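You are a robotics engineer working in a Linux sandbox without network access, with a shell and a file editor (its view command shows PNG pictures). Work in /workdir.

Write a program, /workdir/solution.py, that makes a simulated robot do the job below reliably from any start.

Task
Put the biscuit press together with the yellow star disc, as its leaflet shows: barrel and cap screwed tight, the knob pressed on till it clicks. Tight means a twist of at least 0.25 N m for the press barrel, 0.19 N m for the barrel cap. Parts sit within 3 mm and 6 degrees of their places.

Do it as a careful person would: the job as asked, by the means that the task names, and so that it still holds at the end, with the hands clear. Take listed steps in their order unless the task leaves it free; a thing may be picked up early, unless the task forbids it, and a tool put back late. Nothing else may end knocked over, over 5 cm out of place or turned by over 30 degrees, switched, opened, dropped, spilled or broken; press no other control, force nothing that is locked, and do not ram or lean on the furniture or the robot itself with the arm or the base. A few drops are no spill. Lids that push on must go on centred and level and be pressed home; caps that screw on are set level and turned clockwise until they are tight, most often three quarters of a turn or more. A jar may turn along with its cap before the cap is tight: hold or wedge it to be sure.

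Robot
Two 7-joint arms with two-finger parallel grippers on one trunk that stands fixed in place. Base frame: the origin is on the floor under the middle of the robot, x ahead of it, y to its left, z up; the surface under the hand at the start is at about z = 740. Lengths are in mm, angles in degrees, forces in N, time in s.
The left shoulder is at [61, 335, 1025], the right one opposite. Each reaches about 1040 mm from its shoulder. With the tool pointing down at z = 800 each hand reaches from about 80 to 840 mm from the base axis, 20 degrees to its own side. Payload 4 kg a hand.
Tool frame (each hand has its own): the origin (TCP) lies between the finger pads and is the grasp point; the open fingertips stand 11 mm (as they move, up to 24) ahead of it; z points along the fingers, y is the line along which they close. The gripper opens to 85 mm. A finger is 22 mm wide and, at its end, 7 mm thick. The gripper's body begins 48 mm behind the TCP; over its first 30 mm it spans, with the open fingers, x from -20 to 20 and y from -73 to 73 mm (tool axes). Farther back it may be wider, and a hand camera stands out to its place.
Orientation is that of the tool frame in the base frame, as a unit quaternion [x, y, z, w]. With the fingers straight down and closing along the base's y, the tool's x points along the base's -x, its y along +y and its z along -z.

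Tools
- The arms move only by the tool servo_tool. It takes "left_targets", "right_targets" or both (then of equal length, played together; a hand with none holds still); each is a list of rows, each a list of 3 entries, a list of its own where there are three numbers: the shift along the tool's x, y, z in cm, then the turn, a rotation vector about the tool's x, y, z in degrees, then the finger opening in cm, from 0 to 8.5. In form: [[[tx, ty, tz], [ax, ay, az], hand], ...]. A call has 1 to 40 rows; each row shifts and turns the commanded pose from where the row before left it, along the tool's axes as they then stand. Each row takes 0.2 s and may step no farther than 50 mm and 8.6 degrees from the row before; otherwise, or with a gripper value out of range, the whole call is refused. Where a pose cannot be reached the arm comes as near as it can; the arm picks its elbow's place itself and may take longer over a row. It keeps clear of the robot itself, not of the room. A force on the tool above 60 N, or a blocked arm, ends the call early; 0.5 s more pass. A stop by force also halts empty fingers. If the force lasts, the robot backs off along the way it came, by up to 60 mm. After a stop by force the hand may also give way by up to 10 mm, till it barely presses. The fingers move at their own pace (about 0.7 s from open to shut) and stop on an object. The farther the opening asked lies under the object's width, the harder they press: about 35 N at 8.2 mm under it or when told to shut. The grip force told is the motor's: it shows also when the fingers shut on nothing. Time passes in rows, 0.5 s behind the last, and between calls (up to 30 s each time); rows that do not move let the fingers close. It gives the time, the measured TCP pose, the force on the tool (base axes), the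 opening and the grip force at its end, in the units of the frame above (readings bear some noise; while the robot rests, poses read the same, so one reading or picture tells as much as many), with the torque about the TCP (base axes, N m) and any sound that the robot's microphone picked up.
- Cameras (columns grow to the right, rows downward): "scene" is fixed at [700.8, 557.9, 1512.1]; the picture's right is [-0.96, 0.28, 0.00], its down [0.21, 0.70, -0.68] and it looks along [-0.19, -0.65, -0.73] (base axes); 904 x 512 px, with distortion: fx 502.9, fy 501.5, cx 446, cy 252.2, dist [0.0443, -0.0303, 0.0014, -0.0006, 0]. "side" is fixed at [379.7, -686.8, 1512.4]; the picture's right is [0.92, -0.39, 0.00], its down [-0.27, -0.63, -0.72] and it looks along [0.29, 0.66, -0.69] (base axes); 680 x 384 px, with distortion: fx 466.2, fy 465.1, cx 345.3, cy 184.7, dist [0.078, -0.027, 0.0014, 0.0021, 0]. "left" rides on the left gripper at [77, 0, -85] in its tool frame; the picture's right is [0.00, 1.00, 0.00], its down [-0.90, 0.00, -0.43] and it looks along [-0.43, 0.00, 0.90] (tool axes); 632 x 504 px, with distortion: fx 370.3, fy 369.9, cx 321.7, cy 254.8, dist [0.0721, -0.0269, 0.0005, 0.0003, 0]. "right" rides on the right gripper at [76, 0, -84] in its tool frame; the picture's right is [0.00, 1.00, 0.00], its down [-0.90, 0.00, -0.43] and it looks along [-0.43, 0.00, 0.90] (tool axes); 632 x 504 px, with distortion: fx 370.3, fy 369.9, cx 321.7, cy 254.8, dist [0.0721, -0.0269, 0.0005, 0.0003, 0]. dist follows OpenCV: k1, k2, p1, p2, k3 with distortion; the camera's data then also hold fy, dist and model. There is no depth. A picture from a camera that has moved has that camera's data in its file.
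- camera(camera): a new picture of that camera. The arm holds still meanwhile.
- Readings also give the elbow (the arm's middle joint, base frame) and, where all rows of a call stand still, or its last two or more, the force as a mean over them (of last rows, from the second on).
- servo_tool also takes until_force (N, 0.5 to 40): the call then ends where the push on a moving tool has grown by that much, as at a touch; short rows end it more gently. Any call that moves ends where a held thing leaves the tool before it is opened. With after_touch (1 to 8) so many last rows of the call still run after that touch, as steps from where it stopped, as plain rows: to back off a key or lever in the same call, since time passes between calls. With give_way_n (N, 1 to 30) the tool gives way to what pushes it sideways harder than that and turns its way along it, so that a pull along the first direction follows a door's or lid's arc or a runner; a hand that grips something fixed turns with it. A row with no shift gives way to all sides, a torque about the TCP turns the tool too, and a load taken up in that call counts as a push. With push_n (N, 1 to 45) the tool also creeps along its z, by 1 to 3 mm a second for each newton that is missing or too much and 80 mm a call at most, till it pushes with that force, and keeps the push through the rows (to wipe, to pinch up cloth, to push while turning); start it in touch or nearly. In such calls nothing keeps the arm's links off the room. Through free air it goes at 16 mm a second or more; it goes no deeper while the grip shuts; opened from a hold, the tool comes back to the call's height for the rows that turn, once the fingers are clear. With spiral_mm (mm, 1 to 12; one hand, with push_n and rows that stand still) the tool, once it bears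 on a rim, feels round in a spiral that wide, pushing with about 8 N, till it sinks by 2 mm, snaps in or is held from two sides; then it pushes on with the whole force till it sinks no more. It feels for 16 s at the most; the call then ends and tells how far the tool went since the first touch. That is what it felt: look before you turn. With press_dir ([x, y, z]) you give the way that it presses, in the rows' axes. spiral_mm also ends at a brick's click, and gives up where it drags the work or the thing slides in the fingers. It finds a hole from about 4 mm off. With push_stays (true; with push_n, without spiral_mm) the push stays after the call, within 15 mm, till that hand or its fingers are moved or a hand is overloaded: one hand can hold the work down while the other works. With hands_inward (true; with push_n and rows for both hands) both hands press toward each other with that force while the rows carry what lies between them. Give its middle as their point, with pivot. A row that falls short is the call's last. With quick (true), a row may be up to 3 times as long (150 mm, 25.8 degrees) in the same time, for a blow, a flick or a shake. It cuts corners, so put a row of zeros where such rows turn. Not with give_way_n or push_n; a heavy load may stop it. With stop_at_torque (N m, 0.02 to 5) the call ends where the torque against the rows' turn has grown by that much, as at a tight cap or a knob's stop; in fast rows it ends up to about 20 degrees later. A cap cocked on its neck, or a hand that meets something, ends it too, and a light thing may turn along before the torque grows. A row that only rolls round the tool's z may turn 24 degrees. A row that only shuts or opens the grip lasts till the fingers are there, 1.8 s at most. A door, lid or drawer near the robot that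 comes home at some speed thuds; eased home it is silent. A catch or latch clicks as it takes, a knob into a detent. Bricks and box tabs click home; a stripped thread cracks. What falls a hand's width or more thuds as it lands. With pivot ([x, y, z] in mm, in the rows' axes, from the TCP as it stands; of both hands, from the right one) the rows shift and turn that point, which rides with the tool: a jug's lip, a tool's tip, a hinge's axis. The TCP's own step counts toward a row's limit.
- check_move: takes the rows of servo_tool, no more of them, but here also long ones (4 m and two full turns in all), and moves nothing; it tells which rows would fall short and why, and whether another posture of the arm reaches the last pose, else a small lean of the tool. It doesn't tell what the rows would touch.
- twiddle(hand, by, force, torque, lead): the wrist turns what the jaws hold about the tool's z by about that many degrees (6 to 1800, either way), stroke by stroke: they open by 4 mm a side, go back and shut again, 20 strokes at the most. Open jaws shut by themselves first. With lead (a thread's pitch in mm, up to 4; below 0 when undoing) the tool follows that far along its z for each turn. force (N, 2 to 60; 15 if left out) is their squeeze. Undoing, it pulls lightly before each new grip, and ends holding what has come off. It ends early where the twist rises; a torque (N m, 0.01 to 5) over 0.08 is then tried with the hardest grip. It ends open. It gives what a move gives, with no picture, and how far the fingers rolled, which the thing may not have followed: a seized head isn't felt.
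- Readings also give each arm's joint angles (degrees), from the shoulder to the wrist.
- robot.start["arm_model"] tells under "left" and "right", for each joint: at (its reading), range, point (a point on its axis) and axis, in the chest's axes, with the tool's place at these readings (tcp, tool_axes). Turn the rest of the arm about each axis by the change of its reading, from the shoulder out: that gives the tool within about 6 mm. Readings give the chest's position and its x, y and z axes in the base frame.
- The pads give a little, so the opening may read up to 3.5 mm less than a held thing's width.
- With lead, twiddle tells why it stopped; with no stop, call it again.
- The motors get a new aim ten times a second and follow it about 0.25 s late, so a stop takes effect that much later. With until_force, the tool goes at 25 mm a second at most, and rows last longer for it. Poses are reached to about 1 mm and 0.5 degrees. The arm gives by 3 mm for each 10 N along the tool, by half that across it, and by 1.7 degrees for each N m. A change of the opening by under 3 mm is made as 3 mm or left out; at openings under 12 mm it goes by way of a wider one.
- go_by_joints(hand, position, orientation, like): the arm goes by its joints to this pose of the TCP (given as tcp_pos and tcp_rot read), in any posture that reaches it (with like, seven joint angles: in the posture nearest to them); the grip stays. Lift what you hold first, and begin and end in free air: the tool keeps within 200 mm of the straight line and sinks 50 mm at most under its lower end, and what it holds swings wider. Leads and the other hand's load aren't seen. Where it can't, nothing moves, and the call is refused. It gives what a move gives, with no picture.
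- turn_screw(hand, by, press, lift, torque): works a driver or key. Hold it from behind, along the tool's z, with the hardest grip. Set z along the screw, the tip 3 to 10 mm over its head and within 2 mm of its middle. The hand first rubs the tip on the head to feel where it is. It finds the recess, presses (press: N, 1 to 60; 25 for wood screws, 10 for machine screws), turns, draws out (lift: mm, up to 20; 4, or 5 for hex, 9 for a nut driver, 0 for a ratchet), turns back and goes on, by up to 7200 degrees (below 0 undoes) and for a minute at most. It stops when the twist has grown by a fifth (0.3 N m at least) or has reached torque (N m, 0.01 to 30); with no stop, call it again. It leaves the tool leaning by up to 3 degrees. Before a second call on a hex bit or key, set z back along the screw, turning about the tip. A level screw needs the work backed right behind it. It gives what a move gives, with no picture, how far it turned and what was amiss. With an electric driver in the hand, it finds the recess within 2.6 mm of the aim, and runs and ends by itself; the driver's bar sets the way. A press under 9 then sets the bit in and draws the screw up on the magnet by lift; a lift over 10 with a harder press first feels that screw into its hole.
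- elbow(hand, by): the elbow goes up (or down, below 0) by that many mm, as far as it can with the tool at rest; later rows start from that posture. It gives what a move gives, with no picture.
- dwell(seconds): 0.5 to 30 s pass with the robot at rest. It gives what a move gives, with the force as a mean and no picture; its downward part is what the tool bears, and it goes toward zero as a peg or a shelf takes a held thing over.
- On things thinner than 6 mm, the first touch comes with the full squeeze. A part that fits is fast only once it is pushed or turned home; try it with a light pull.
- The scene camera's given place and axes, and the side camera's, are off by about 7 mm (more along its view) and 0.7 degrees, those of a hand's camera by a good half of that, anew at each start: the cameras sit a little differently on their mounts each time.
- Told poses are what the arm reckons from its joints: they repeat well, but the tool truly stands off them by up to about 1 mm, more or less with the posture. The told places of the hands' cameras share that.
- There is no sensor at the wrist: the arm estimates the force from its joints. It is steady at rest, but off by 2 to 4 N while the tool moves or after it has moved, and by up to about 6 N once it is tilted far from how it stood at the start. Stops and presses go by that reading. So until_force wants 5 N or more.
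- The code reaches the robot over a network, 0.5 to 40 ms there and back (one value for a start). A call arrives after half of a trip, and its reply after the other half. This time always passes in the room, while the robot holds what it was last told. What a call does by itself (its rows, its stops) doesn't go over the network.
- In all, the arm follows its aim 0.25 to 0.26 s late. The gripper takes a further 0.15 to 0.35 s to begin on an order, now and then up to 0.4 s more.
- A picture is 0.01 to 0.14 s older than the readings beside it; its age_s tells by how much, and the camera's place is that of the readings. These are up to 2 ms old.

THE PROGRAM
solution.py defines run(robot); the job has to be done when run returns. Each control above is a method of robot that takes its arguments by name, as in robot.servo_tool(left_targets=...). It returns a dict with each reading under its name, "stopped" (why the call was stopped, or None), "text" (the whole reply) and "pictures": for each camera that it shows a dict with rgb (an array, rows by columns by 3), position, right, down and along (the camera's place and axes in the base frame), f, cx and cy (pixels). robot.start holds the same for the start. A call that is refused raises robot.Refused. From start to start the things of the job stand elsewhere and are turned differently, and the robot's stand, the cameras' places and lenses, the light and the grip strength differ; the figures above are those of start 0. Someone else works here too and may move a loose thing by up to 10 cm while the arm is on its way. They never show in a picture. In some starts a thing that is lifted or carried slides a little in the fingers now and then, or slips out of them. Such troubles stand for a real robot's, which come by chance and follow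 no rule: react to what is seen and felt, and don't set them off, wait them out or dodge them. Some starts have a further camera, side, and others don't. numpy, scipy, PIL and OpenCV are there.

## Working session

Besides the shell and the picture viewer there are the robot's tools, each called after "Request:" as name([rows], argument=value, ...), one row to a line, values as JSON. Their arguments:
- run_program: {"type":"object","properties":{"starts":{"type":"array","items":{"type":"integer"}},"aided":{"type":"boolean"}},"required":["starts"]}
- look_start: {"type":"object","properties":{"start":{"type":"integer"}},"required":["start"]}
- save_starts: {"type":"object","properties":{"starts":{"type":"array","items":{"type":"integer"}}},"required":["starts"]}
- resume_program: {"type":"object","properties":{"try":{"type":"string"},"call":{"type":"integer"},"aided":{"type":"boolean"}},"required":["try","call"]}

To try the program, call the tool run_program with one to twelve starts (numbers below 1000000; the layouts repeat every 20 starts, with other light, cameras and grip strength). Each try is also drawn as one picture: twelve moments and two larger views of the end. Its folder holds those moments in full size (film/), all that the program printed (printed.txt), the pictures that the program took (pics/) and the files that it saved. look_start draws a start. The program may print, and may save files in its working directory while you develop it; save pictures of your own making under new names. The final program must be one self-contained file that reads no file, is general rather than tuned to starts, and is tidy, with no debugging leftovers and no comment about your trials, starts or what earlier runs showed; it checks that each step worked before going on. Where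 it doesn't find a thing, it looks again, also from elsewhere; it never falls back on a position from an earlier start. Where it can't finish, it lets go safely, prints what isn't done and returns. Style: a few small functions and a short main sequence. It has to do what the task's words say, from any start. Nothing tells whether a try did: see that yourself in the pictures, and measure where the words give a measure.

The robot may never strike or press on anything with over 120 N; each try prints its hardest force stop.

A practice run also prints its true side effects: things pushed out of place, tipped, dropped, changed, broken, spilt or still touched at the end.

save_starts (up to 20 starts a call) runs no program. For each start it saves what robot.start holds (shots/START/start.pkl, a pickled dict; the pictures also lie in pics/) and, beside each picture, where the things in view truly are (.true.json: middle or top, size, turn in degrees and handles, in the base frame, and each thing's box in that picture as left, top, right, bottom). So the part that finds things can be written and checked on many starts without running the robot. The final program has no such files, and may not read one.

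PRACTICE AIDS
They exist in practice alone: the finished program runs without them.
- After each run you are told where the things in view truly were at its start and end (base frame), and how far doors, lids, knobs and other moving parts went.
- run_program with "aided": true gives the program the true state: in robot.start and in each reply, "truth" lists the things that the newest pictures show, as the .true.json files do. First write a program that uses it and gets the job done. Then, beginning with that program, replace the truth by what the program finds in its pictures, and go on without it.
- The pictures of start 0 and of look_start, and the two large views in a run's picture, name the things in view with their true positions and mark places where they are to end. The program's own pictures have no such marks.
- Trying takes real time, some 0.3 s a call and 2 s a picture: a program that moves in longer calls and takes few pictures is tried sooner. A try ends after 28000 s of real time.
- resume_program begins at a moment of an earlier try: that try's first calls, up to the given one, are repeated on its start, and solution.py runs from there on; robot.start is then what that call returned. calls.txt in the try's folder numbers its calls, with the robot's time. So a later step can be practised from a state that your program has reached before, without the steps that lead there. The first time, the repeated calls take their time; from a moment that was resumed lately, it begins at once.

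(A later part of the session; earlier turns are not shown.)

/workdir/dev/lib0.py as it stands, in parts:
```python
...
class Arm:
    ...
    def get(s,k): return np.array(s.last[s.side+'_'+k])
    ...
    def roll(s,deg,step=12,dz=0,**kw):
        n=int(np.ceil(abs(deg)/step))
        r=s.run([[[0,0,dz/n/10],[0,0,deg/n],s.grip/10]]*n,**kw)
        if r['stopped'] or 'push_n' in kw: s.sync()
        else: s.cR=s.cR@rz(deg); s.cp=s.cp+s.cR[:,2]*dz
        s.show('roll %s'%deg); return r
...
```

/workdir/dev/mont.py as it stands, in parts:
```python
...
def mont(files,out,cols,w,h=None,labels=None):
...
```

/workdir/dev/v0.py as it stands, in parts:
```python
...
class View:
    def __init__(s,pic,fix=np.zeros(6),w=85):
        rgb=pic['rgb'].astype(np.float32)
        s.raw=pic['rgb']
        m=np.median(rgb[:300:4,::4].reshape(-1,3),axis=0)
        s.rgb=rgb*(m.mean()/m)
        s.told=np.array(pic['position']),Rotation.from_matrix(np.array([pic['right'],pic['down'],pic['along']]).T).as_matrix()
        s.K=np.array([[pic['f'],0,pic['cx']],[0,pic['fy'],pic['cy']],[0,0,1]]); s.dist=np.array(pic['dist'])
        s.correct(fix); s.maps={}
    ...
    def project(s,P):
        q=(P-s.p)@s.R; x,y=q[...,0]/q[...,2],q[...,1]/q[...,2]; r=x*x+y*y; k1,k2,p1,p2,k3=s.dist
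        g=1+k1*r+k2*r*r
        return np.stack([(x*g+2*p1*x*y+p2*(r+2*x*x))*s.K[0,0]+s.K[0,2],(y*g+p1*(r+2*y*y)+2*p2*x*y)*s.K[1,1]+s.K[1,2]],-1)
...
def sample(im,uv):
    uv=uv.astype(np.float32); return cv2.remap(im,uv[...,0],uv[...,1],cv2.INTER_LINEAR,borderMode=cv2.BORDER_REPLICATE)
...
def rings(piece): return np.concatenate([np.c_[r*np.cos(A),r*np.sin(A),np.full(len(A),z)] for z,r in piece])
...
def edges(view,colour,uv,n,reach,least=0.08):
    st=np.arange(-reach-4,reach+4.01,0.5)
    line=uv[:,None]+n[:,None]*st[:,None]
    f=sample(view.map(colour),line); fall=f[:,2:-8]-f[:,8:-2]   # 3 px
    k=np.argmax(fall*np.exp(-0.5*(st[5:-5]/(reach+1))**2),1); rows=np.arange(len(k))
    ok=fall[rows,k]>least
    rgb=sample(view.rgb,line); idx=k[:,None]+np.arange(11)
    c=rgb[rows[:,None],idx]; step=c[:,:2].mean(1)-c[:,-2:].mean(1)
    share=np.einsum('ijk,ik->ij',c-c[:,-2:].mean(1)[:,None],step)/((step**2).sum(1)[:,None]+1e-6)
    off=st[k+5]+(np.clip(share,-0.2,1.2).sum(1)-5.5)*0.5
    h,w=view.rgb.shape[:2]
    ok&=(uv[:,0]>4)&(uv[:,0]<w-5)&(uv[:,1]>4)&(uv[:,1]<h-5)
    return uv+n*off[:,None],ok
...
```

View /workdir/dev/m1.png

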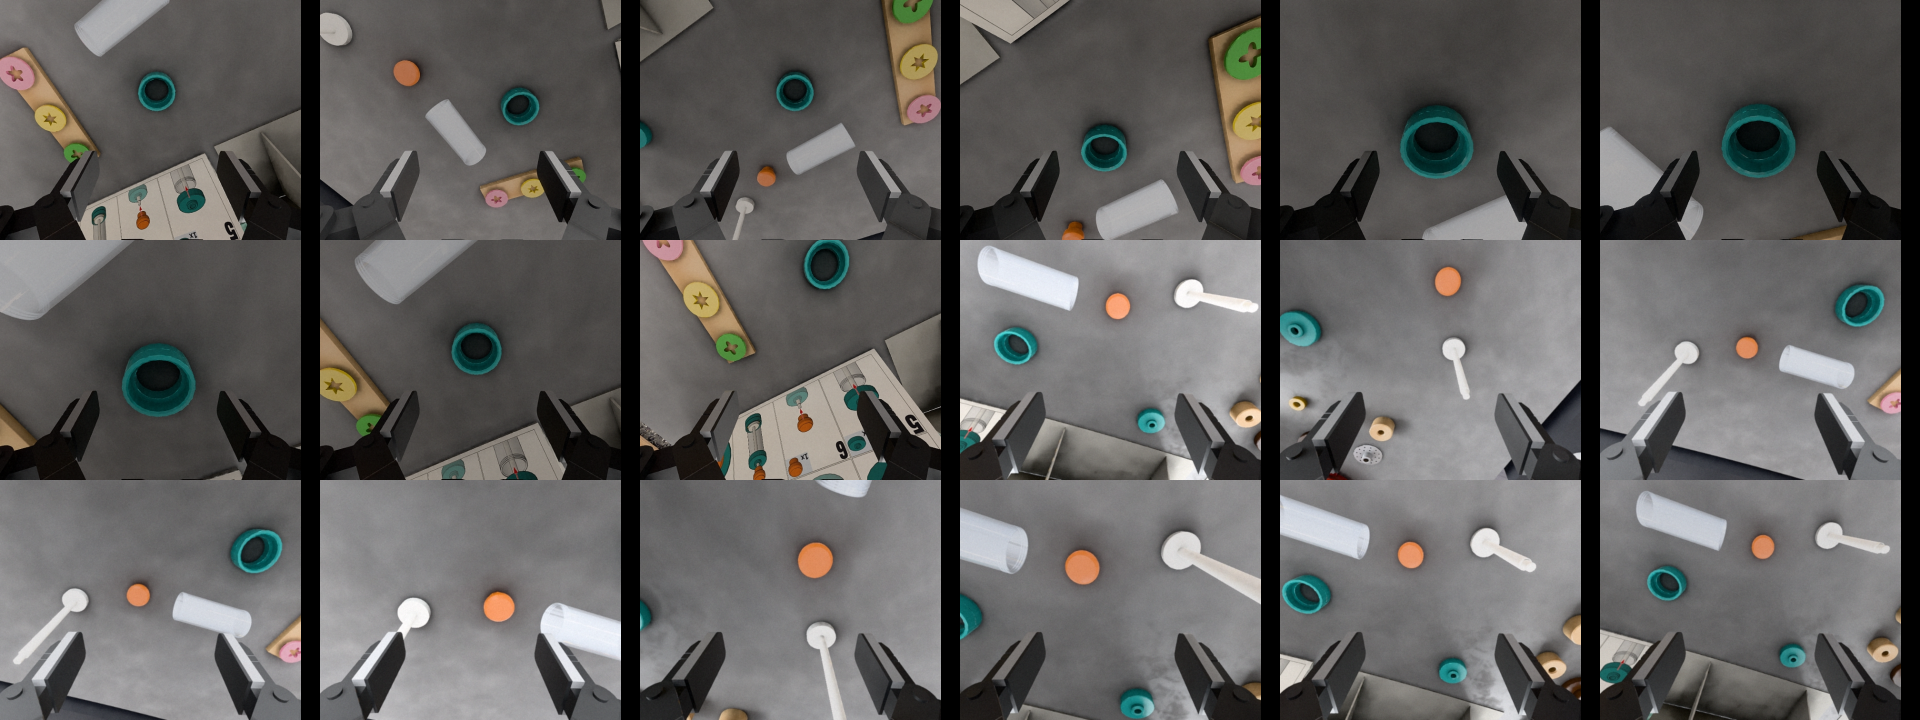

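```bash
cd /workdir; cat > dev/data.py <<'E'
import pickle,json,numpy as np,glob
def pictures():
    out=[]
    for s in range(20):
        st=pickle.load(open(f'/workdir/shots/{s}/start.pkl','rb'))
        tr={}
        for f in glob.glob(f'/workdir/shots/{s}/pics/*.true.json'):
            for t in json.load(open(f))['things']: tr[(t['name'],tuple(t['centre']))]=t
        for side in ('left','right'):
            out.append(dict(tag=f's{s}{side[0]}',side=side,pic=st['pictures'][side],p=np.array(st[side+'_tcp_pos']),q=st[side+'_tcp_rot'],w=st[side+'_gripper_width'],truth=list(tr.values())))
    from scipy.spatial.transform import Rotation as Rot
    for s in (18,38,58):
        for i,e in enumerate(pickle.load(open(f'/workdir/runs/013_start{s}/log.pkl','rb'))):
            out.append(dict(tag=f'r{s}_{i}',side=e['side'],pic=e['pic'],p=e['p'],q=Rot.from_matrix(e['R']).as_quat(),w=e['w'],truth=e['truth'],name=e['name']))
    return out
E
cat > dev/t2.py <<'E'
import sys; sys.path.insert(0,'/workdir/dev')
from v0 import *
from data import pictures
np.set_printoptions(precision=2,suppress=True,linewidth=200)
spec={'biscuit press foot':(26.5,24),'barrel cap':(18,14),'yellow star disc':(17,24),'plunger knob':(7,29),'pink flower disc':(17,24),'green clover disc':(17,24),'pressing block':(15,24),'thrust collar':(11,9),'press plunger':(12,10),'press barrel':(8,30)}
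S={k:[] for k in spec}
for e in pictures():
    v=View(e['pic']); rgb=v.rgb
    mx=rgb.max(2); mn=rgb.min(2); H=cv2.cvtColor(rgb,cv2.COLOR_RGB2HSV)[...,0]
    for t in e['truth']:
        if t['name'] in spec:
            r,z=spec[t['name']]; P=rings([(z,r)])+[t['centre'][0],t['centre'][1],740]
            uv=v.project(P)
            if ((P-v.p)@v.R)[:,2].min()<30 or uv.min()<5 or uv[:,0].max()>625 or uv[:,1].max()>290: continue
            c=np.median(sample(rgb,uv[None])[0],0); h=cv2.cvtColor(c[None,None],cv2.COLOR_RGB2HSV)[0,0]
            S[t['name']].append([h[0],(c.max()-c.min())/(c.max()+20),c.max(),c.min()/np.median(rgb[:300])])
for k,a in S.items():
    a=np.array(a); print(k,len(a)); print(np.percentile(a,[0,3,15,50,85,97,100],axis=0).T)
E
python3 dev/t2.py
```

```text
biscuit press foot 39
[[175.91 176.5  178.69 180.27 181.92 182.84 201.07]
 [  0.08   0.13   0.27   0.53   0.59   0.64   0.68]
 [ 60.79  72.81  83.52 109.54 153.08 198.12 218.24]
 [  0.11   0.16   0.28   0.4    0.53   1.1    1.28]]
barrel cap 22
[[ 23.57 119.53 179.25 180.21 181.31 181.67 181.92]
 [  0.02   0.28   0.53   0.6    0.66   0.7    0.75]
 [ 96.62 127.99 154.47 180.97 215.01 234.57 239.83]
 [  0.06   0.19   0.33   0.43   0.57   0.93   1.43]]
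yellow star disc 30
[[  9.79  23.97  47.2   49.3   78.53 142.   170.01]
 [  0.     0.     0.     0.34   0.48   0.52   0.53]
 [164.43 165.85 175.08 219.22 251.09 258.37 264.26]
 [  0.76   0.77   0.83   1.02   1.22   1.49   1.51]]
plunger knob 41
[[ 18.01  18.28  19.11  21.21  23.55  25.52  26.58]
 [  0.28   0.35   0.42   0.49   0.55   0.64   0.69]
 [170.66 215.19 221.5  231.05 246.89 251.15 253.62]
 [  0.39   0.54   0.72   0.84   1.03   1.06   1.12]]
pink flower disc 19
[[ 12.21  20.84 324.58 340.56 343.03 346.72 348.49]
 [  0.16   0.16   0.21   0.26   0.29   0.33   0.34]
 [166.41 183.39 216.37 237.46 253.44 260.94 265.05]
 [  0.92   1.03   1.16   1.28   1.33   1.49   1.63]]
green clover disc 11
[[106.47 106.63 107.57 108.83 171.64 284.82 306.93]
 [  0.     0.     0.23   0.48   0.5    0.51   0.51]
 [120.89 121.89 130.56 185.7  206.98 217.83 222.4 ]
 [  0.66   0.66   0.67   0.72   0.87   0.97   0.98]]
pressing block 31
[[ 30.63  31.29  31.8   33.2   38.85  53.35  69.34]
 [  0.11   0.13   0.16   0.25   0.32   0.35   0.36]
 [135.95 164.04 218.45 232.   246.61 252.57 257.27]
 [  0.54   0.66   1.05   1.15   1.21   1.31   1.37]]
thrust collar 9
[[ 36.06  36.43  37.72  41.69  45.66  66.12  72.43]
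 [  0.02   0.02   0.05   0.32   0.57   0.7    0.72]
 [149.72 151.83 161.84 196.82 224.36 225.78 226.23]
 [  0.38   0.44   0.63   0.82   1.13   1.45   1.55]]
press plunger 35
[[  7.31  11.46  41.01  95.46 200.11 237.43 252.48]
 [  0.     0.     0.01   0.01   0.03   0.09   0.13]
 [ 68.78 104.13 139.41 220.82 246.2  257.42 269.57]
 [  0.46   0.7    0.9    1.61   1.77   1.9    1.96]]
press barrel 37
[[158.48 185.93 201.08 210.61 213.77 218.07 220.48]
 [  0.02   0.03   0.05   0.07   0.11   0.16   0.16]
 [188.89 194.69 214.32 240.51 253.19 278.93 280.41]
 [  1.22   1.28   1.45   1.58   1.86   2.02   2.31]]
```

```bash
cd /workdir; cut -c1-420 runs/008_start5/printed.txt; echo; cut -c1-420 runs/010_start5/printed.txt | head -40; ls runs/010_start5; tail -30 runs/010_start5/calls.txt | cut -c1-200
```

```text
R still [639.9 -73.6 870.5] yaw -179.8 F [0.2 0.6 1. ] T [-0.16 -0.08  0.06] w 70.4 0.0 t 101.9 J [  49   67   75   58  117  -90 -174] 
R move [639.9 -73.6 900.5] [638.6 -74.  893.1] yaw -179.9 F [-0.2  0.9  1.2] T [-0.1  -0.16 -0.03] w 70.4 0.0 t 102.6 J [  48   66   76   55  118  -93 -175] 
R move [640. -74. 872.] [639.5 -73.9 872.4] yaw -100.0 F [-1.  -0.5  1.3] T [-0.01 -0.14  0.07] w 70.4 0.0 t 105.1 J [ 46  63  65  57 126 -86 -97] 
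R move [640. -74. 872.] [639.7 -73.1 873.1] yaw -15.1 F [0.  0.6 2.3] T [-0.19 -0.11  0.06] w 70.4 0.0 t 107.8 J [ 43  59  51  57 137 -80 -17] 
L joints [589.8  13.1 925.2] yaw 119.4 F [-1.8  0.4 -0.5] T [-0.16 -0.12  0.05] w 85.2 0.0 t 118.6 J [ 31  43  29 117  61 -68 -33] 
L move [603.29 -10.42 792.23] [603.1 -10.1 791.6] yaw 119.6 F [-0.4  3.   0.1] T [-0.06 -0.07 -0.26] w 80.4 0.0 t 119.9 J [ 30  63  24 111  48 -74 -22] 
every row is in reach
L move [635.02 -65.37 762.65] [634.9 -65.8 762. ] yaw 119.5 F [-0.8  3.3 -1.4] T [-0.57 -0.19 -0.15] w 80.4 0.0 t 122.0 J [ 34  68  22 101  43 -67 -26] 
L still [635.  -65.4 762.3] yaw 119.9 F [-0.3  4.  -1.5] T [-0.61 -0.22 -0.39] w 57.6 24.6 t 124.0 J [ 34  68  22 101  43 -67 -26] 
    TRUTH press barrel {'centre': [640.0, -74.0, 818.0], 'yaw': 10.0, 'tilt': 0, 'foot_top_z': [761.0, 876.0]}
    TRUTH foot {'centre': [640.0, -74.0, 753.0], 'yaw': -87.0, 'tilt': 0, 'foot_top_z': [740.0, 765.0]}
30 every row is in reach
60 every row is in reach
90 every row is in reach
120 every row is in reach
150 every row is in reach
R twiddle [640.1 -73.7 870.2] yaw -18.2 F [0.1 0.1 1.6] T [-0.06 -0.13  0.09] w 69.6 0.1 t 180.0 J [ 44  59  51  58 138 -79 -20] fingers rolled: 513.0 | strokes: 6 | stopped: the twist at the wrist rose to the torque asked for
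    TRUTH press barrel {'centre': [640.0, -74.0, 815.0], 'yaw': -165.0, 'tilt': 0, 'foot_top_z': [757.0, 872.0]}
    TRUTH foot {'centre': [640.0, -74.0, 753.0], 'yaw': -87.0, 'tilt': 0, 'foot_top_z': [740.0, 765.0]}
L still [635.1 -65.8 762.3] yaw 120.1 F [-0.9  1.4  0.1] T [-0.07 -0.03 -0.09] w 57.6 24.3 t 180.9 J [ 34  68  22 101  43 -67 -26] 
R twiddle [639.9 -74.1 870.6] yaw -23.4 F [-0.7  0.8  0.8] T [-0.16 -0.19  0.12] w 68.4 0.0 t 193.9 J [ 44  59  52  57 137 -80 -25] fingers rolled: 1.0 | strokes: 2 | stopped: the twist at the wrist rose to the torque asked for
    TRUTH press barrel {'centre': [640.0, -74.0, 815.0], 'yaw': -169.0, 'tilt': 0, 'foot_top_z': [757.0, 872.0]}
    TRUTH foot {'centre': [640.0, -74.0, 753.0], 'yaw': -88.0, 'tilt': 0, 'foot_top_z': [740.0, 765.0]}
L still [635.1 -65.8 762.3] yaw 120.1 F [-0.1  2.7  0.9] T [-0.12  0.03 -0.16] w 57.6 24.4 t 194.8 J [ 34  68  22 101  43 -67 -26] 

R move [640.5 -74.7 920.6] [640.5 -75.3 920.8] yaw -14.9 F [-0.7  0.   0.4] T [-0.03 -0.16 -0.04] w 70.0 0.0 t 254.9 J [ 42  56  50  52 141 -86 -20] 
L joints [589.   13.3 924.5] yaw 120.3 F [-0.2  2.4 -1.3] T [-0.24  0.02  0.02] w 30.0 0.1 t 264.8 J [ 24  41  19 117  61 -62 -29] 
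L move [602.79 -10.42 792.23] [602.3 -10.4 791.3] yaw 120.1 F [-1.3  1.9  0.1] T [-0.17 -0.01  0.08] w 80.8 0.0 t 266.3 J [ 24  61  16 111  49 -69 -17] 
L move [634.52 -65.37 762.65] [634.5 -65.8 762.2] yaw 120.0 F [-0.7  2.6 -0.4] T [-0.28  0.14 -0.02] w 80.8 0.1 t 268.6 J [ 28  66  14 100  45 -63 -21] 
L still [634.4 -65.8 762.6] yaw 120.1 F [-0.3  2.1 -0.1] T [-0.2   0.11 -0.04] w 57.6 24.8 t 270.4 J [ 28  66  14 100  45 -63 -21] 
R move [639.5 -74.  883. ] [639.4 -73.2 882.4] yaw -14.9 F [-0.9  1.1  0. ] T [-0.19 -0.25  0.01] w 70.0 0.1 t 271.2 J [ 42  58  49  55 140 -81 -18] 
R twiddle [639.8 -74.7 878.8] yaw -12.5 F [0.7 1.3 0.2] T [-0.18  0.1   0.01] w 70.8 0.1 t 338.6 J [ 42  58  49  57 139 -80 -15] fingers rolled: 694.0 | strokes: 7 | stopped: the twist at the wrist rose to the torque asked for
    TRUTH barrel cap {'centre': [640.0, -75.0, 872.0], 'yaw': -102.0, 'tilt': 0, 'foot_top_z': [862.0, 882.0]}
    TRUTH press barrel {'centre': [640.0, -75.0, 814.0], 'yaw': -169.0, 'tilt': 0, 'foot_top_z': [757.0, 872.0]}
    TRUTH foot {'centre': [640.0, -75.0, 753.0], 'yaw': -87.0, 'tilt': 0, 'foot_top_z': [740.0, 765.0]}
L still [634.3 -65.8 762.6] yaw 120.1 F [-0.9  2.2  1.2] T [-0.12  0.09 -0.1 ] w 57.6 24.8 t 339.6 J [ 28  66  14 100  45 -63 -21] 
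R move [639.8 -74.7 879.8] [639.8 -74.6 879.6] yaw -12.5 F [0.8 1.2 1.4] T [-0.14  0.12 -0.01] w 70.8 0.2 t 340.3 J [ 42  58  49  57 139 -80 -15] 
R still [639.8 -74.8 879.9] yaw -12.5 F [0.9 0.9 1.6] T [-0.1   0.12 -0.01] w 56.8 24.9 t 342.0 J [ 42  58  49  56 139 -80 -15] 
L still [634.3 -65.9 762.6] yaw 120.1 F [-1.   2.   1.1] T [-0.15  0.07 -0.07] w 57.6 24.6 t 342.9 J [ 28  66  14 100  45 -63 -21] 
R roll 2 [639.6 -74.6 879.9] yaw -13.8 F [-0.6  0.8  1.3] T [-0.14 -0.08  0.32] w 56.8 24.6 t 344.2 J [ 42  58  49  56 139 -80 -16] 
L still [634.2 -65.8 762.6] yaw 119.6 F [-0.5  2.   1.3] T [-0.04  0.1  -0.33] w 57.6 24.4 t 345.1 J [ 28  66  14 100  46 -63 -21] 
    TRUTH barrel cap {'centre': [639.0, -75.0, 872.0], 'yaw': -104.0, 'tilt': 0, 'foot_top_z': [862.0, 882.0]}
    TRUTH press barrel {'centre': [639.0, -75.0, 814.0], 'yaw': -169.0, 'tilt': 0, 'foot_top_z': [757.0, 872.0]}
    TRUTH foot {'centre': [639.0, -75.0, 753.0], 'yaw': -88.0, 'tilt': 0, 'foot_top_z': [740.0, 765.0]}
R roll 2 [639.7 -74.6 879.9] yaw -15.7 F [0.3 0.9 1.9] T [-0.17  0.09  0.32] w 56.8 24.5 t 346.4 J [ 42  58  50  56 139 -80 -18] 
L still [634.2 -65.8 762.6] yaw 119.6 F [-0.7  2.3  1.3] T [-0.15  0.16 -0.37] w 57.6 24.5 t 347.3 J [ 28  66  14 100  46 -63 -21] 
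    TRUTH barrel cap {'centre': [639.0, -75.0, 872.0], 'yaw': -106.0, 'tilt': 0, 'foot_top_z': [862.0, 882.0]}
    TRUTH press barrel {'centre': [639.0, -75.0, 814.0], 'yaw': -170.0, 'tilt': 0, 'foot_top_z': [757.0, 872.0]}
    TRUTH foot {'centre': [639.0, -75.0, 753.0], 'yaw': -88.0, 'tilt': 0, 'foot_top_z': [740.0, 765.0]}
R roll 2 [639.7 -74.6 879.9] yaw -17.5 F [-0.2 -0.9  0.3] T [ 0.12 -0.07  0.58] w 56.8 24.3 t 348.7 J [ 42  58  50  57 139 -80 -20] 
L still [634.1 -65.7 762.6] yaw 119.2 F [-0.2  1.9  1.7] T [-0.07  0.   -0.57] w 57.6 24.4 t 349.6 J [ 28  66  14 100  46 -63 -21] 
    TRUTH barrel cap {'centre': [639.0, -75.0, 872.0], 'yaw': -107.0, 'tilt': 0, 'foot_top_z': [862.0, 882.0]}
    TRUTH press barrel {'centre': [639.0, -75.0, 814.0], 'yaw': -170.0, 'tilt': 0, 'foot_top_z': [757.0, 872.0]}
    TRUTH foot {'centre': [639.0, -75.0, 753.0], 'yaw': -88.0, 'tilt': 0, 'foot_top_z': [740.0, 765.0]}
R roll 2 [640.  -74.7 879.8] yaw -19.6 F [-0.2  0.   1.1] T [-0.05 -0.11  0.51] w 56.8 24.4 t 350.9 J [ 43  58  50  57 138 -80 -22] 
L still [634.1 -65.7 762.7] yaw 119.4 F [-0.8  2.   1.8] T [-0.09  0.02 -0.49] w 57.6 24.4 t 351.8 J [ 28  66  14 100  46 -63 -21] 
    TRUTH barrel cap {'centre': [639.0, -75.0, 872.0], 'yaw': -107.0, 'tilt': 0, 'foot_top_z': [862.0, 882.0]}
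    TRUTH press barrel {'centre': [639.0, -75.0, 814.0], 'yaw': -171.0, 'tilt': 0, 'foot_top_z': [757.0, 872.0]}
    TRUTH foot {'centre': [639.0, -75.0, 753.0], 'yaw': -88.0, 'tilt': 0, 'foot_top_z': [740.0, 765.0]}
R roll 2 [640.  -74.7 879.7] yaw -21.7 F [-1.3 -0.2  2. ] T [-0.05 -0.29  0.47] w 56.8 24.8 t 353.1 J [ 43  58  50  57 138 -81 -24] 
L still [634.1 -65.7 762.7] yaw 119.5 F [-0.9  2.   1.9] T [-0.05  0.07 -0.48] w 57.6 24.7 t 354.1 J [ 28  66  14 100  46 -63 -21] 
    TRUTH barrel cap {'centre': [639.0, -75.0, 872.0], 'yaw': -107.0, 'tilt': 0, 'foot_top_z': [862.0, 882.0]}
    TRUTH press barrel {'centre': [639.0, -75.0, 814.0], 'yaw': -171.0, 'tilt': 0, 'foot_top_z': [757.0, 872.0]}
    TRUTH foot {'centre': [639.0, -75.0, 753.0], 'yaw': -88.0, 'tilt': 0, 'foot_top_z': [740.0, 765.0]}
R roll 2 [640.1 -74.7 879.5] yaw -24.0 F [0.8 0.8 0.9] T [-0.24 -0.01  0.37] w 56.4 23.6 t 355.4 J [ 43  58  51  57 138 -81 -26] 
calls.txt
film
film.png
pics
printed.txt
solution.py
199 356.3 s servo_tool
200 356.3 s camera
201 358.4 s servo_tool
202 359.3 s servo_tool
203 359.3 s camera
204 360.6 s servo_tool
205 361.5 s servo_tool
206 361.5 s camera
207 362.9 s servo_tool
208 363.8 s servo_tool
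209 364.9 s servo_tool
210 364.9 s camera
211 366.2 s servo_tool
212 367.1 s servo_tool
213 368.6 s servo_tool
214 370.7 s servo_tool
215 372.2 s servo_tool
216 372.2 s camera
217 373.7 s servo_tool
218 374.8 s servo_tool
219 374.8 s camera
220 377.1 s servo_tool
221 379.2 s servo_tool
222 379.2 s camera
223 384.4 s servo_tool
224 384.4 s camera
225 384.5 s camera
226 401.6 s servo_tool
227 401.6 s camera
228 401.6 s camera
```

```bash
cd /workdir; cat > src/10_geometry.py <<'E'
"""Puts the biscuit press together: foot, yellow disc, barrel, plunger, cap, knob.

Lengths are in mm and angles in degrees. Poses are given in the base frame, lowered so
that the table is at z = 0. A part's pose is the middle of its underside, z along its axis.
"""
import itertools
from collections import namedtuple

import cv2
import numpy as np
from scipy.optimize import least_squares
from scipy.spatial.transform import Rotation

X, Y, UP = np.eye(3)
DOWN = np.diag([-1.0, 1.0, -1.0])


class Trouble(Exception):
    """A move or a step did not come out as meant."""


# ---------------------------------------------------------------- geometry

def unit(v):
    return v / (np.linalg.norm(v) + 1e-12)


def flat(v):
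    return np.asarray(v) * [1, 1, 0]


def spin(rotvec):
    return cv2.Rodrigues(np.radians(np.asarray(rotvec, float)))[0]


def rotvec_of(R):
    return Rotation.from_matrix(R).as_rotvec(degrees=True)


def angle(a, b):
    return np.degrees(np.arctan2(np.linalg.norm(np.cross(a, b)), a @ b))


def swing(a, b):
    """The rotation vector of the shortest turn from direction a to direction b."""
    return unit(np.cross(a, b)) * angle(a, b)


def bearing(v):
    return np.degrees(np.arctan2(v[1], v[0]))


class Pose:
    def __init__(self, p, R=np.eye(3)):
        self.p, self.R, self.axis = np.array(p, float), R, R[:, 2]

    def __matmul__(self, other):
        if isinstance(other, Pose):
            return Pose(self @ other.p, self.R @ other.R)
        return self.p + np.asarray(other) @ self.R.T

    def inv(self):
        return Pose(-self.R.T @ self.p, self.R.T)

    def shifted(self, v):
        return Pose(self.p + v, self.R)

    def turned(self, rotvec, about):
        turn = spin(rotvec)
        return Pose(about + turn @ (self.p - about), turn @ self.R)


# ---------------------------------------------------------------- the parts

# pieces: convex bodies of revolution, as (height, radius) rings; hue: None for white or clear;
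# grip: height at which it is held; over: how far the fingertips pass that point;
# seat: height of its underside in the finished press; rests: (tilt, height) on the table.
Part = namedtuple('Part', 'name hue pieces width grip over seat rests')
FOOT = Part('foot', 180, (((0, 28.75), (24.4, 28.75)),), 57.6, 12, 8, 0, ((0, 0),))
DISC = Part('yellow disc', 51, (((0, 23.3), (5, 23.3)),), 46.3, 2.5, 2, 12, ((0, 19), (0, 0)))
BARREL = Part('barrel', None, (((0, 23.3), (115, 23.3)),), 46.5, 102, 10, 17, ((90, 23.3), (0, 0)))
PLUNGER = Part('plunger', None, (((0, 19.5), (10, 19.5)), ((10, 5), (136, 5)), ((136, 3.5), (147, 3.5))),
               10, 131, 8, 17, ((0, 0), (96.5, 18.3)))
CAP = Part('cap', 180, (((0, 28.4), (14, 28.4)), ((14, 10), (20, 10))), 56.8, 7, 5, 122, ((0, 0),))
KNOB = Part('knob', 21, (((0, 12), (14, 12)), ((12, 12), (17, 18), (25, 18), (29, 15))),
            35.6, 21, 10, 154, ((0, 0),))
PARTS = (FOOT, DISC, BARREL, PLUNGER, CAP, KNOB)


def height_of(part):
    return part.pieces[-1][-1][0]


def radius_of(part):
    return max(r for piece in part.pieces for _, r in piece)


def middle_of(part, pose):
    return pose @ (UP * height_of(part) / 2)


def rings(piece, count=64):
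    a = np.arange(count) * 2 * np.pi / count
    return np.concatenate([np.c_[r * np.cos(a), r * np.sin(a), np.full(count, z)] for z, r in piece])


def body_of(part, count=16):
    return np.concatenate([rings(piece, count) for piece in part.pieces])


def fingertip(opening):
    """How far the fingertips stand ahead of the TCP."""
    return np.interp(opening, [10, 36, 47, 58, 85], [24.2, 22.9, 21.5, 19.4, 11])


def hand_boxes(opening):
    """The hand as boxes (low corner, high corner) in the tool frame; the four finger boxes come first."""
    y, z = opening / 2, fingertip(opening)
    finger = [((-11, y, z - 14), (11, y + 8, z)), ((-14, y, z - 48), (14, y + 17, z - 14))]
    mirrored = [((a[0], -b[1], a[2]), (b[0], -a[1], b[2])) for a, b in finger]
    knuckle = max(y + 31, 58)
    return np.array(finger + mirrored + [
        ((-20, y, -95), (20, knuckle, z - 42)), ((-20, -knuckle, -95), (20, -y, z - 42)),
        ((-20, -50, -100), (20, 50, -48)), ((-54, -20, -120), (0, 20, -82)),
        ((-40, -40, -310), (40, 40, -100)), ((35, -48, -170), (80, 48, -135)),
        ((70, -15, -115), (102, 15, -83))], float)


def corners(box):
    return np.array(list(itertools.product(*box.T)))


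E
cat > src/20_vision.py <<'E'
# ---------------------------------------------------------------- seeing

def sample(image, uv):
    uv = np.atleast_3d(uv.astype(np.float32).T).T
    return cv2.remap(image, uv[..., 0], uv[..., 1], cv2.INTER_LINEAR, borderMode=cv2.BORDER_REPLICATE)


def camera_pose(picture, table):
    axes = np.array([picture['right'], picture['down'], picture['along']]).T
    return Pose(np.array(picture['position']) - UP * table, Rotation.from_matrix(axes).as_matrix())


class View:
    """One picture of a hand camera, with the camera's and the tool's pose."""

    def __init__(self, picture, arm):
        rgb = picture['rgb'].astype(np.float32)
        pixels = rgb[:300:4, ::4].reshape(-1, 3) + 1
        self.rgb = rgb / np.median(pixels / pixels.mean(1, keepdims=True), axis=0).astype(np.float32)
        self.told = camera_pose(picture, arm.table)
        self.camera, self.tool = self.told @ arm.camera_error, self.told @ arm.mount.inv()
        self.K = np.array([[picture['f'], 0, picture['cx']],
                           [0, picture.get('fy', picture['f']), picture['cy']], [0, 0, 1]])
        self.dist = np.array(picture.get('dist', np.zeros(5)), float)
        self.maps = {}
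        self.clear = np.zeros(rgb.shape[:2], np.uint8)
        self.clear[4:-22, 4:-4] = 1
        for box in hand_boxes(arm.opening)[:6]:
            self.hide(self.tool @ corners(np.maximum(box, [-99, -99, -40])))

    def project(self, points):
        q = (points - self.camera.p) @ self.camera.R
        x, y = np.moveaxis(q[..., :2] / np.maximum(q[..., 2:], 1), -1, 0).clip(-1.3, 1.3)
        k1, k2, p1, p2, k3 = self.dist
        r = x * x + y * y
        grow = 1 + r * (k1 + r * (k2 + r * k3))
        xy = np.stack([x * grow + 2 * p1 * x * y + p2 * (r + 2 * x * x),
                       y * grow + 2 * p2 * x * y + p1 * (r + 2 * y * y)], -1)
        return xy * self.K.diagonal()[:2] + self.K[:2, 2]

    def on_level(self, uv, z):
        """Where the ray through a pixel meets the height z."""
        ray = self.camera.R @ np.append(cv2.undistortPoints(uv.reshape(1, 1, 2), self.K, self.dist), 1)
        return self.camera.p + ray * (z - self.camera.p[2]) / ray[2]

    def hide(self, points):
        """Marks the picture as blocked by the convex body with these corners."""
        hull = cv2.convexHull(self.project(points).round().astype(np.int32))
        cv2.fillConvexPoly(self.clear, hull, 0)

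    def shows(self, uv):
        return sample(self.clear, uv).reshape(uv.shape[:-1]) > 0

    def likeness(self, hue):
        """How much each pixel looks like a part of this hue, or like a pale one."""
        if hue not in self.maps:
            rgb = cv2.GaussianBlur(self.rgb, (0, 0), 0.7)
            low, high = rgb.min(2), rgb.max(2)
            if hue is None:
                self.maps[hue] = np.log(low + 20)
            else:
                off = (cv2.cvtColor(rgb, cv2.COLOR_RGB2HSV)[..., 0] - hue + 180) % 360 - 180
                self.maps[hue] = (high - low) / (high + 25) * np.exp(-0.5 * (off / (25 if hue > 90 else 9)) ** 2)
        return self.maps[hue]

    def from_above(self, image, z):
        """An image of this view, laid onto the grid of table spots at height z."""
        uv = self.project(SPOTS + UP * z)
        return sample(image, uv), self.shows(uv)


CELL = 4
SPOTS = np.stack(np.meshgrid(np.arange(240, 880, CELL), np.arange(-560, 480, CELL), [0], indexing='ij'), -1)[:, :, 0]
Sight = namedtuple('Sight', 'pose score share')


def outline(view, part, pose, spacing=2.5):
    """Points of the part's silhouette (part frame) and their outward normals in the picture."""
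    hulls = []
    for piece in part.pieces:
        points = rings(piece)
        uv = view.project(pose @ points).astype(np.float32)
        order = cv2.convexHull(uv, returnPoints=False)[:, 0]
        step = np.roll(uv[order], -1, 0) - uv[order]
        length = np.linalg.norm(step, axis=1) + 1e-6
        hulls.append((points[order], uv[order], step, length, step[:, ::-1] * [1, -1] / length[:, None]))
    found = []
    for points, uv, step, length, normal in hulls:
        ends = np.cumsum(length)
        along = np.arange(0, ends[-1], spacing)
        i = np.searchsorted(ends, along)
        part_way = (1 - (ends[i] - along) / length[i])[:, None]
        at = uv[i] + step[i] * part_way
        free = np.ones(len(at), bool)
        for _, other, _, _, out in hulls:
            if other is not uv:
                free &= (at @ out.T - (other * out).sum(1)).max(1) > 2
        on_part = points[i] + (np.roll(points, -1, 0) - points)[i] * part_way
        found.append(np.c_[on_part, normal[i]][free])
    found = np.concatenate(found)
    return found[:, :3], found[:, 3:]


def edges(view, part, pose, reach):
    """Outline points and normals, the edge found by each, and whether it is seen and whether it is sharp."""
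    points, normal = outline(view, part, pose)
    uv = view.project(pose @ points)
    steps = np.arange(-reach - 2.5, reach + 2.6, 0.5)
    lines = uv[:, None] + normal[:, None] * steps[:, None]
    level = sample(view.likeness(part.hue), lines)
    fall = level[:, 2:-8] - level[:, 8:-2]
    best = np.argmax(fall.clip(0, 0.3) * np.exp(-0.5 * (steps[5:-5] / (reach + 1)) ** 2) + 0.3 * fall, axis=1)
    each = np.arange(len(best))
    across = sample(view.rgb, lines)[each[:, None], best[:, None] + np.arange(11)]
    across = across - across[:, -2:].mean(1, keepdims=True)
    inner = across[:, :2].mean(1)
    inside = np.einsum('ijk,ik->ij', across, inner) / ((inner ** 2).sum(1, keepdims=True) + 1e-3)
    offset = steps[best + 5] + ((inside.clip(-0.2, 1.2).sum(1) - 5.5) / 2).clip(-1, 1)
    seen = view.shows(uv - normal * 2)
    return points, normal, uv + normal * offset[:, None], seen, seen & (fall[each, best] > 0.05)


def misfit(view, pose, points, normal, edge):
    return ((view.project(pose @ points) - edge) * normal).sum(1)


def fit(view, part, guess, slack, axes=np.eye(3), reaches=(5, 3, 2)):
    """Fits the part's silhouette. slack: how far it may shift and turn along and about the given axes."""
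    slack, x = np.array(slack, float), np.zeros(6)
    pivot = guess @ (UP * part.grip)

    def placed(x):
        return guess.turned(axes @ (x * slack)[3:], pivot).shifted(axes @ (x * slack)[:3])

    for reach in reaches:
        points, normal, edge, seen, sharp = edges(view, part, placed(x), reach)
        if sharp.sum() < 8:
            return Sight(guess, 0, seen.mean())
        found = points[sharp], normal[sharp], edge[sharp]
        x = least_squares(lambda x: np.r_[misfit(view, placed(x), *found), x], x, loss='cauchy',
                          f_scale=reach / 3, diff_step=1e-4, max_nfev=8).x
    good = np.abs(misfit(view, placed(x), *found)) < 1
    return Sight(placed(x), good.sum() / seen.sum(), seen.mean())


def slide(view, part, guess, radius):
    """Shifts the guess over the table, within radius, to where its outline best meets edges."""
    if ('slope', part.hue) not in view.maps:
        smooth = cv2.GaussianBlur(view.likeness(part.hue), (0, 0), 1.3)
        view.maps['slope', part.hue] = cv2.merge(np.gradient(smooth)[::-1]) * view.clear[..., None]
    middle = middle_of(part, guess)
    scale = view.K[0, 0] / np.linalg.norm(middle - view.camera.p)
    points, normal = outline(view, part, guess, 5 * scale)
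    steps = np.linspace(-radius * scale, radius * scale, 2 * int(min(radius * scale / 2, 20)) + 3)
    shifts = np.stack(np.meshgrid(steps, steps), -1).reshape(-1, 2)
    slope = sample(view.maps['slope', part.hue], view.project(guess @ points) + shifts[:, None])
    outward = -np.einsum('ijk,jk->ij', slope, normal)
    along = np.abs(np.einsum('ijk,jk->ij', slope, normal[:, ::-1] * [1, -1]))
    strength = np.tanh((outward - along).clip(0) / 0.03).mean(1)
    best = np.argmax(strength)
    return strength[best], guess.shifted(view.on_level(view.project(middle) + shifts[best], middle[2]) - middle)


def has_colour(view, part, pose):
    """Whether the inside of the outline suits the part: the foot is open, the others show their hue."""
    if part.hue is None:
        return True
    uv = view.project(pose @ rings([(min(13, height_of(part)), 13.5)]))
    level = sample(view.likeness(part.hue), uv)[0][view.shows(uv)]
    rim = sample(view.likeness(part.hue), view.project(pose @ rings([(min(24, height_of(part)), radius_of(part) - 3)])))
    if len(level) < 16 or np.percentile(rim, 75) < 0.16:
        return False
    return (np.mean(level > 0.45 * np.percentile(rim, 75)) < 0.8) == (part is FOOT)


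def refit(view, part, guess, radius=12):
    """The part resting as in guess, but up to radius away from it."""
    lying = abs(guess.axis[2]) < 0.7
    sight = fit(view, part, slide(view, part, guess, radius)[1], [10, 10, 1.5, 0, 0, 8 * lying])
    return sight if has_colour(view, part, sight.pose) else sight._replace(score=0)


def blobs(view, part, count):
    """Spots on the table that stand out in the part's colour, the strongest first."""
    level, shown = view.from_above(view.likeness(part.hue), 15)
    weight = shown.astype(np.float32)
    near, wide = (cv2.GaussianBlur(level * weight, (0, 0), s / CELL) / (cv2.GaussianBlur(weight, (0, 0), s / CELL) + 1e-3)
                  for s in (13, 34))
    rise = (near - wide) * weight
    peak = (rise >= cv2.dilate(rise, np.ones((13, 13)))) & (rise > 0.03)
    return SPOTS[peak][np.argsort(-rise[peak])][:count]


def search(view, part):
    """All places where this picture seems to show the part at rest, the likeliest first."""
    guesses = []
    for spot, (tilt, z) in itertools.product(blobs(view, part, 6 if part.hue else 14), part.rests):
        lying = 45 < tilt < 135
        back = min(height_of(part) / 2, part.pieces[0][-1][0] / 2)
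        tries = []
        for yaw in range(0, 180 if part is BARREL else 360, 12) if lying else [0]:
            R = spin(UP * yaw) @ spin(Y * tilt)
            tries.append(slide(view, part, Pose(spot + UP * z - flat(R[:, 2]) * back, R), 15 + 0.4 * back * lying))
        guesses.append(max(tries, key=lambda t: t[0]))
    guesses.sort(key=lambda t: -t[0])
    sights = [refit(view, part, pose, 4) for strength, pose in guesses[:4] if strength > 0.2]
    return sorted((s for s in sights if s.share > 0.6), key=lambda s: -s.score)


E
cat > dev/load.py <<'E'
import glob,sys,types
sys.path.insert(0,'/workdir/dev')
S=types.ModuleType('S')
exec(compile(''.join(open(f).read() for f in sorted(glob.glob('/workdir/src/[0-9]*.py'))),'/workdir/dev/all.py','exec'),S.__dict__)
open('/workdir/dev/all.py','w').write(''.join(open(f).read() for f in sorted(glob.glob('/workdir/src/[0-9]*.py'))))
globals().update({k:v for k,v in S.__dict__.items() if not k.startswith('__')})
np.set_printoptions(precision=2,suppress=True,linewidth=200)
NAMES={'foot':'biscuit press foot','yellow disc':'yellow star disc','barrel':'press barrel','plunger':'press plunger','cap':'barrel cap','knob':'plunger knob'}
def truth_of(tr,part):
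    for t in tr if isinstance(tr,list) else tr['things']:
        if t['name']==NAMES[part.name]: return t
def view_of(e,fix=None):
    tool=Pose(np.array(e['p'])-UP*740,Rotation.from_quat(e['q']).as_matrix())
    arm=types.SimpleNamespace(table=740,camera_error=fix or Pose([0,0,0]),mount=tool.inv()@camera_pose(e['pic'],740),opening=e['w'])
    v=View(e['pic'],arm); v.raw=e['pic']['rgb']; return v
def overlay(v,items,crop=None,k=1,mask=True):
    im=v.raw[...,::-1].copy()
    if mask: im[(v.clear==0)]=im[(v.clear==0)]*0.7+np.array([60,0,0])
    x0=y0=0
    if crop is not None:
        uv=np.concatenate([v.project(p@body_of(part)) for part,p in items]); x0,y0=np.maximum(uv.min(0)-crop,0).astype(int); x1,y1=np.maximum(uv.max(0)+crop,[x0+5,y0+5]).astype(int); im=im[y0:y1,x0:x1]
        if im.size==0: return np.zeros((10,10,3),np.uint8)
    im=cv2.resize(im,None,fx=k,fy=k,interpolation=cv2.INTER_CUBIC)
    for part,p in items:
        pts,n,e,seen,sharp=edges(v,part,p,2); uv=v.project(p@pts); good=sharp&(np.abs(misfit(v,p,pts,n,e))<1)
        for q,g,s in zip(uv,good,seen):
            cv2.circle(im,tuple(int(round(a)) for a in (q-[x0,y0]+0.5)*k-0.5),1 if k>1 else 0,(0,255,0) if g else (0,0,255) if s else (255,0,0),-1)
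    return im
E
cat > dev/t3.py <<'E'
from load import *
from data import pictures
import time,pickle,mont
P=pictures()[:40]
rows=[]; bad=[]
t0=time.time()
for e in P:
    v=view_of(e)
    for part in PARTS:
        t=truth_of(e['truth'],part)
        c=np.array(t['centre'])-UP*740
        R=spin(UP*t['yaw'])@spin(Y*t['tilt']); tp=Pose(c-R[:,2]*height_of(part)/2,R)
        vis=v.shows(v.project(tp@outline(v,part,tp)[0])).mean() if len(outline(v,part,tp)[0]) else 0
        ss=search(v,part)
        hit=[s for s in ss if np.linalg.norm((middle_of(part,s.pose)-c)[:2])<15]; miss=[s for s in ss if s not in hit]
        hs=max([s.score for s in hit],default=0); ms=max([s.score for s in miss],default=0)
        rows.append((e['tag'],part.name,vis,hs,ms))
        if vis>0.7 and hs<0.6: bad.append((f"{e['tag']} {part.name} low {hs:.2f}",overlay(v,[(part,hit[0].pose if hit else tp)],25,3)))
        if ms>0.55: bad.append((f"{e['tag']} {part.name} FALSE {ms:.2f}",overlay(v,[(part,miss[0].pose)],25,3)))
print(time.time()-t0)
for part in PARTS:
    r=[x for x in rows if x[1]==part.name]
    print(part.name,'true',np.sort([x[3] for x in r if x[2]>0.7]),'\n   false',np.sort([x[4] for x in r])[-8:])
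if bad: mont.mont([b[1] for b in bad[:48]],'/workdir/dev/m1.png',8,240,240,[b[0] for b in bad])
E
cd dev && python3 t3.py
```

```text
99.85158920288086
foot true [0.   0.   0.98 0.98 0.98 0.99 0.99 0.99 1.   1.   1.   1.   1.   1.   1.   1.   1.   1.   1.   1.   1.   1.   1.   1.   1.   1.   1.   1.  ] 
   false [0.   0.   0.12 0.21 0.24 0.29 0.33 0.76]
yellow disc true [0.   0.87 0.88 0.93 0.96 0.96 0.98 0.98 1.   1.   1.   1.   1.   1.   1.   1.   1.   1.   1.   1.   1.   1.  ] 
   false [0.   0.   0.   0.   0.   0.83 0.91 1.  ]
barrel true [0.   0.   0.65 0.78 0.81 0.87 0.92 0.94 0.97 0.97 0.97 0.98 0.98 0.98 0.98 0.98 0.98 0.99 1.   1.   1.   1.  ] 
   false [0.72 0.74 0.74 0.74 0.76 0.78 0.8  0.82]
plunger true [0.6  0.81 0.86 0.91 0.91 0.91 0.93 0.93 0.94 0.95 0.96 0.96 0.97 0.97 0.97 0.99 0.99] 
   false [0.71 0.72 0.73 0.73 0.75 0.76 0.78 0.92]
cap true [0.   0.98 0.98 0.98 1.   1.   1.   1.   1.   1.   1.   1.   1.   1.   1.   1.   1.   1.   1.   1.   1.   1.   1.   1.   1.  ] 
   false [0.   0.   0.42 0.5  0.63 0.8  0.87 0.9 ]
knob true [0.   0.98 1.   1.   1.   1.   1.   1.   1.   1.   1.   1.   1.   1.   1.   1.   1.   1.   1.   1.   1.   1.   1.   1.  ] 
   false [0.38 0.45 0.55 0.76 0.89 0.96 0.97 1.  ]
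```

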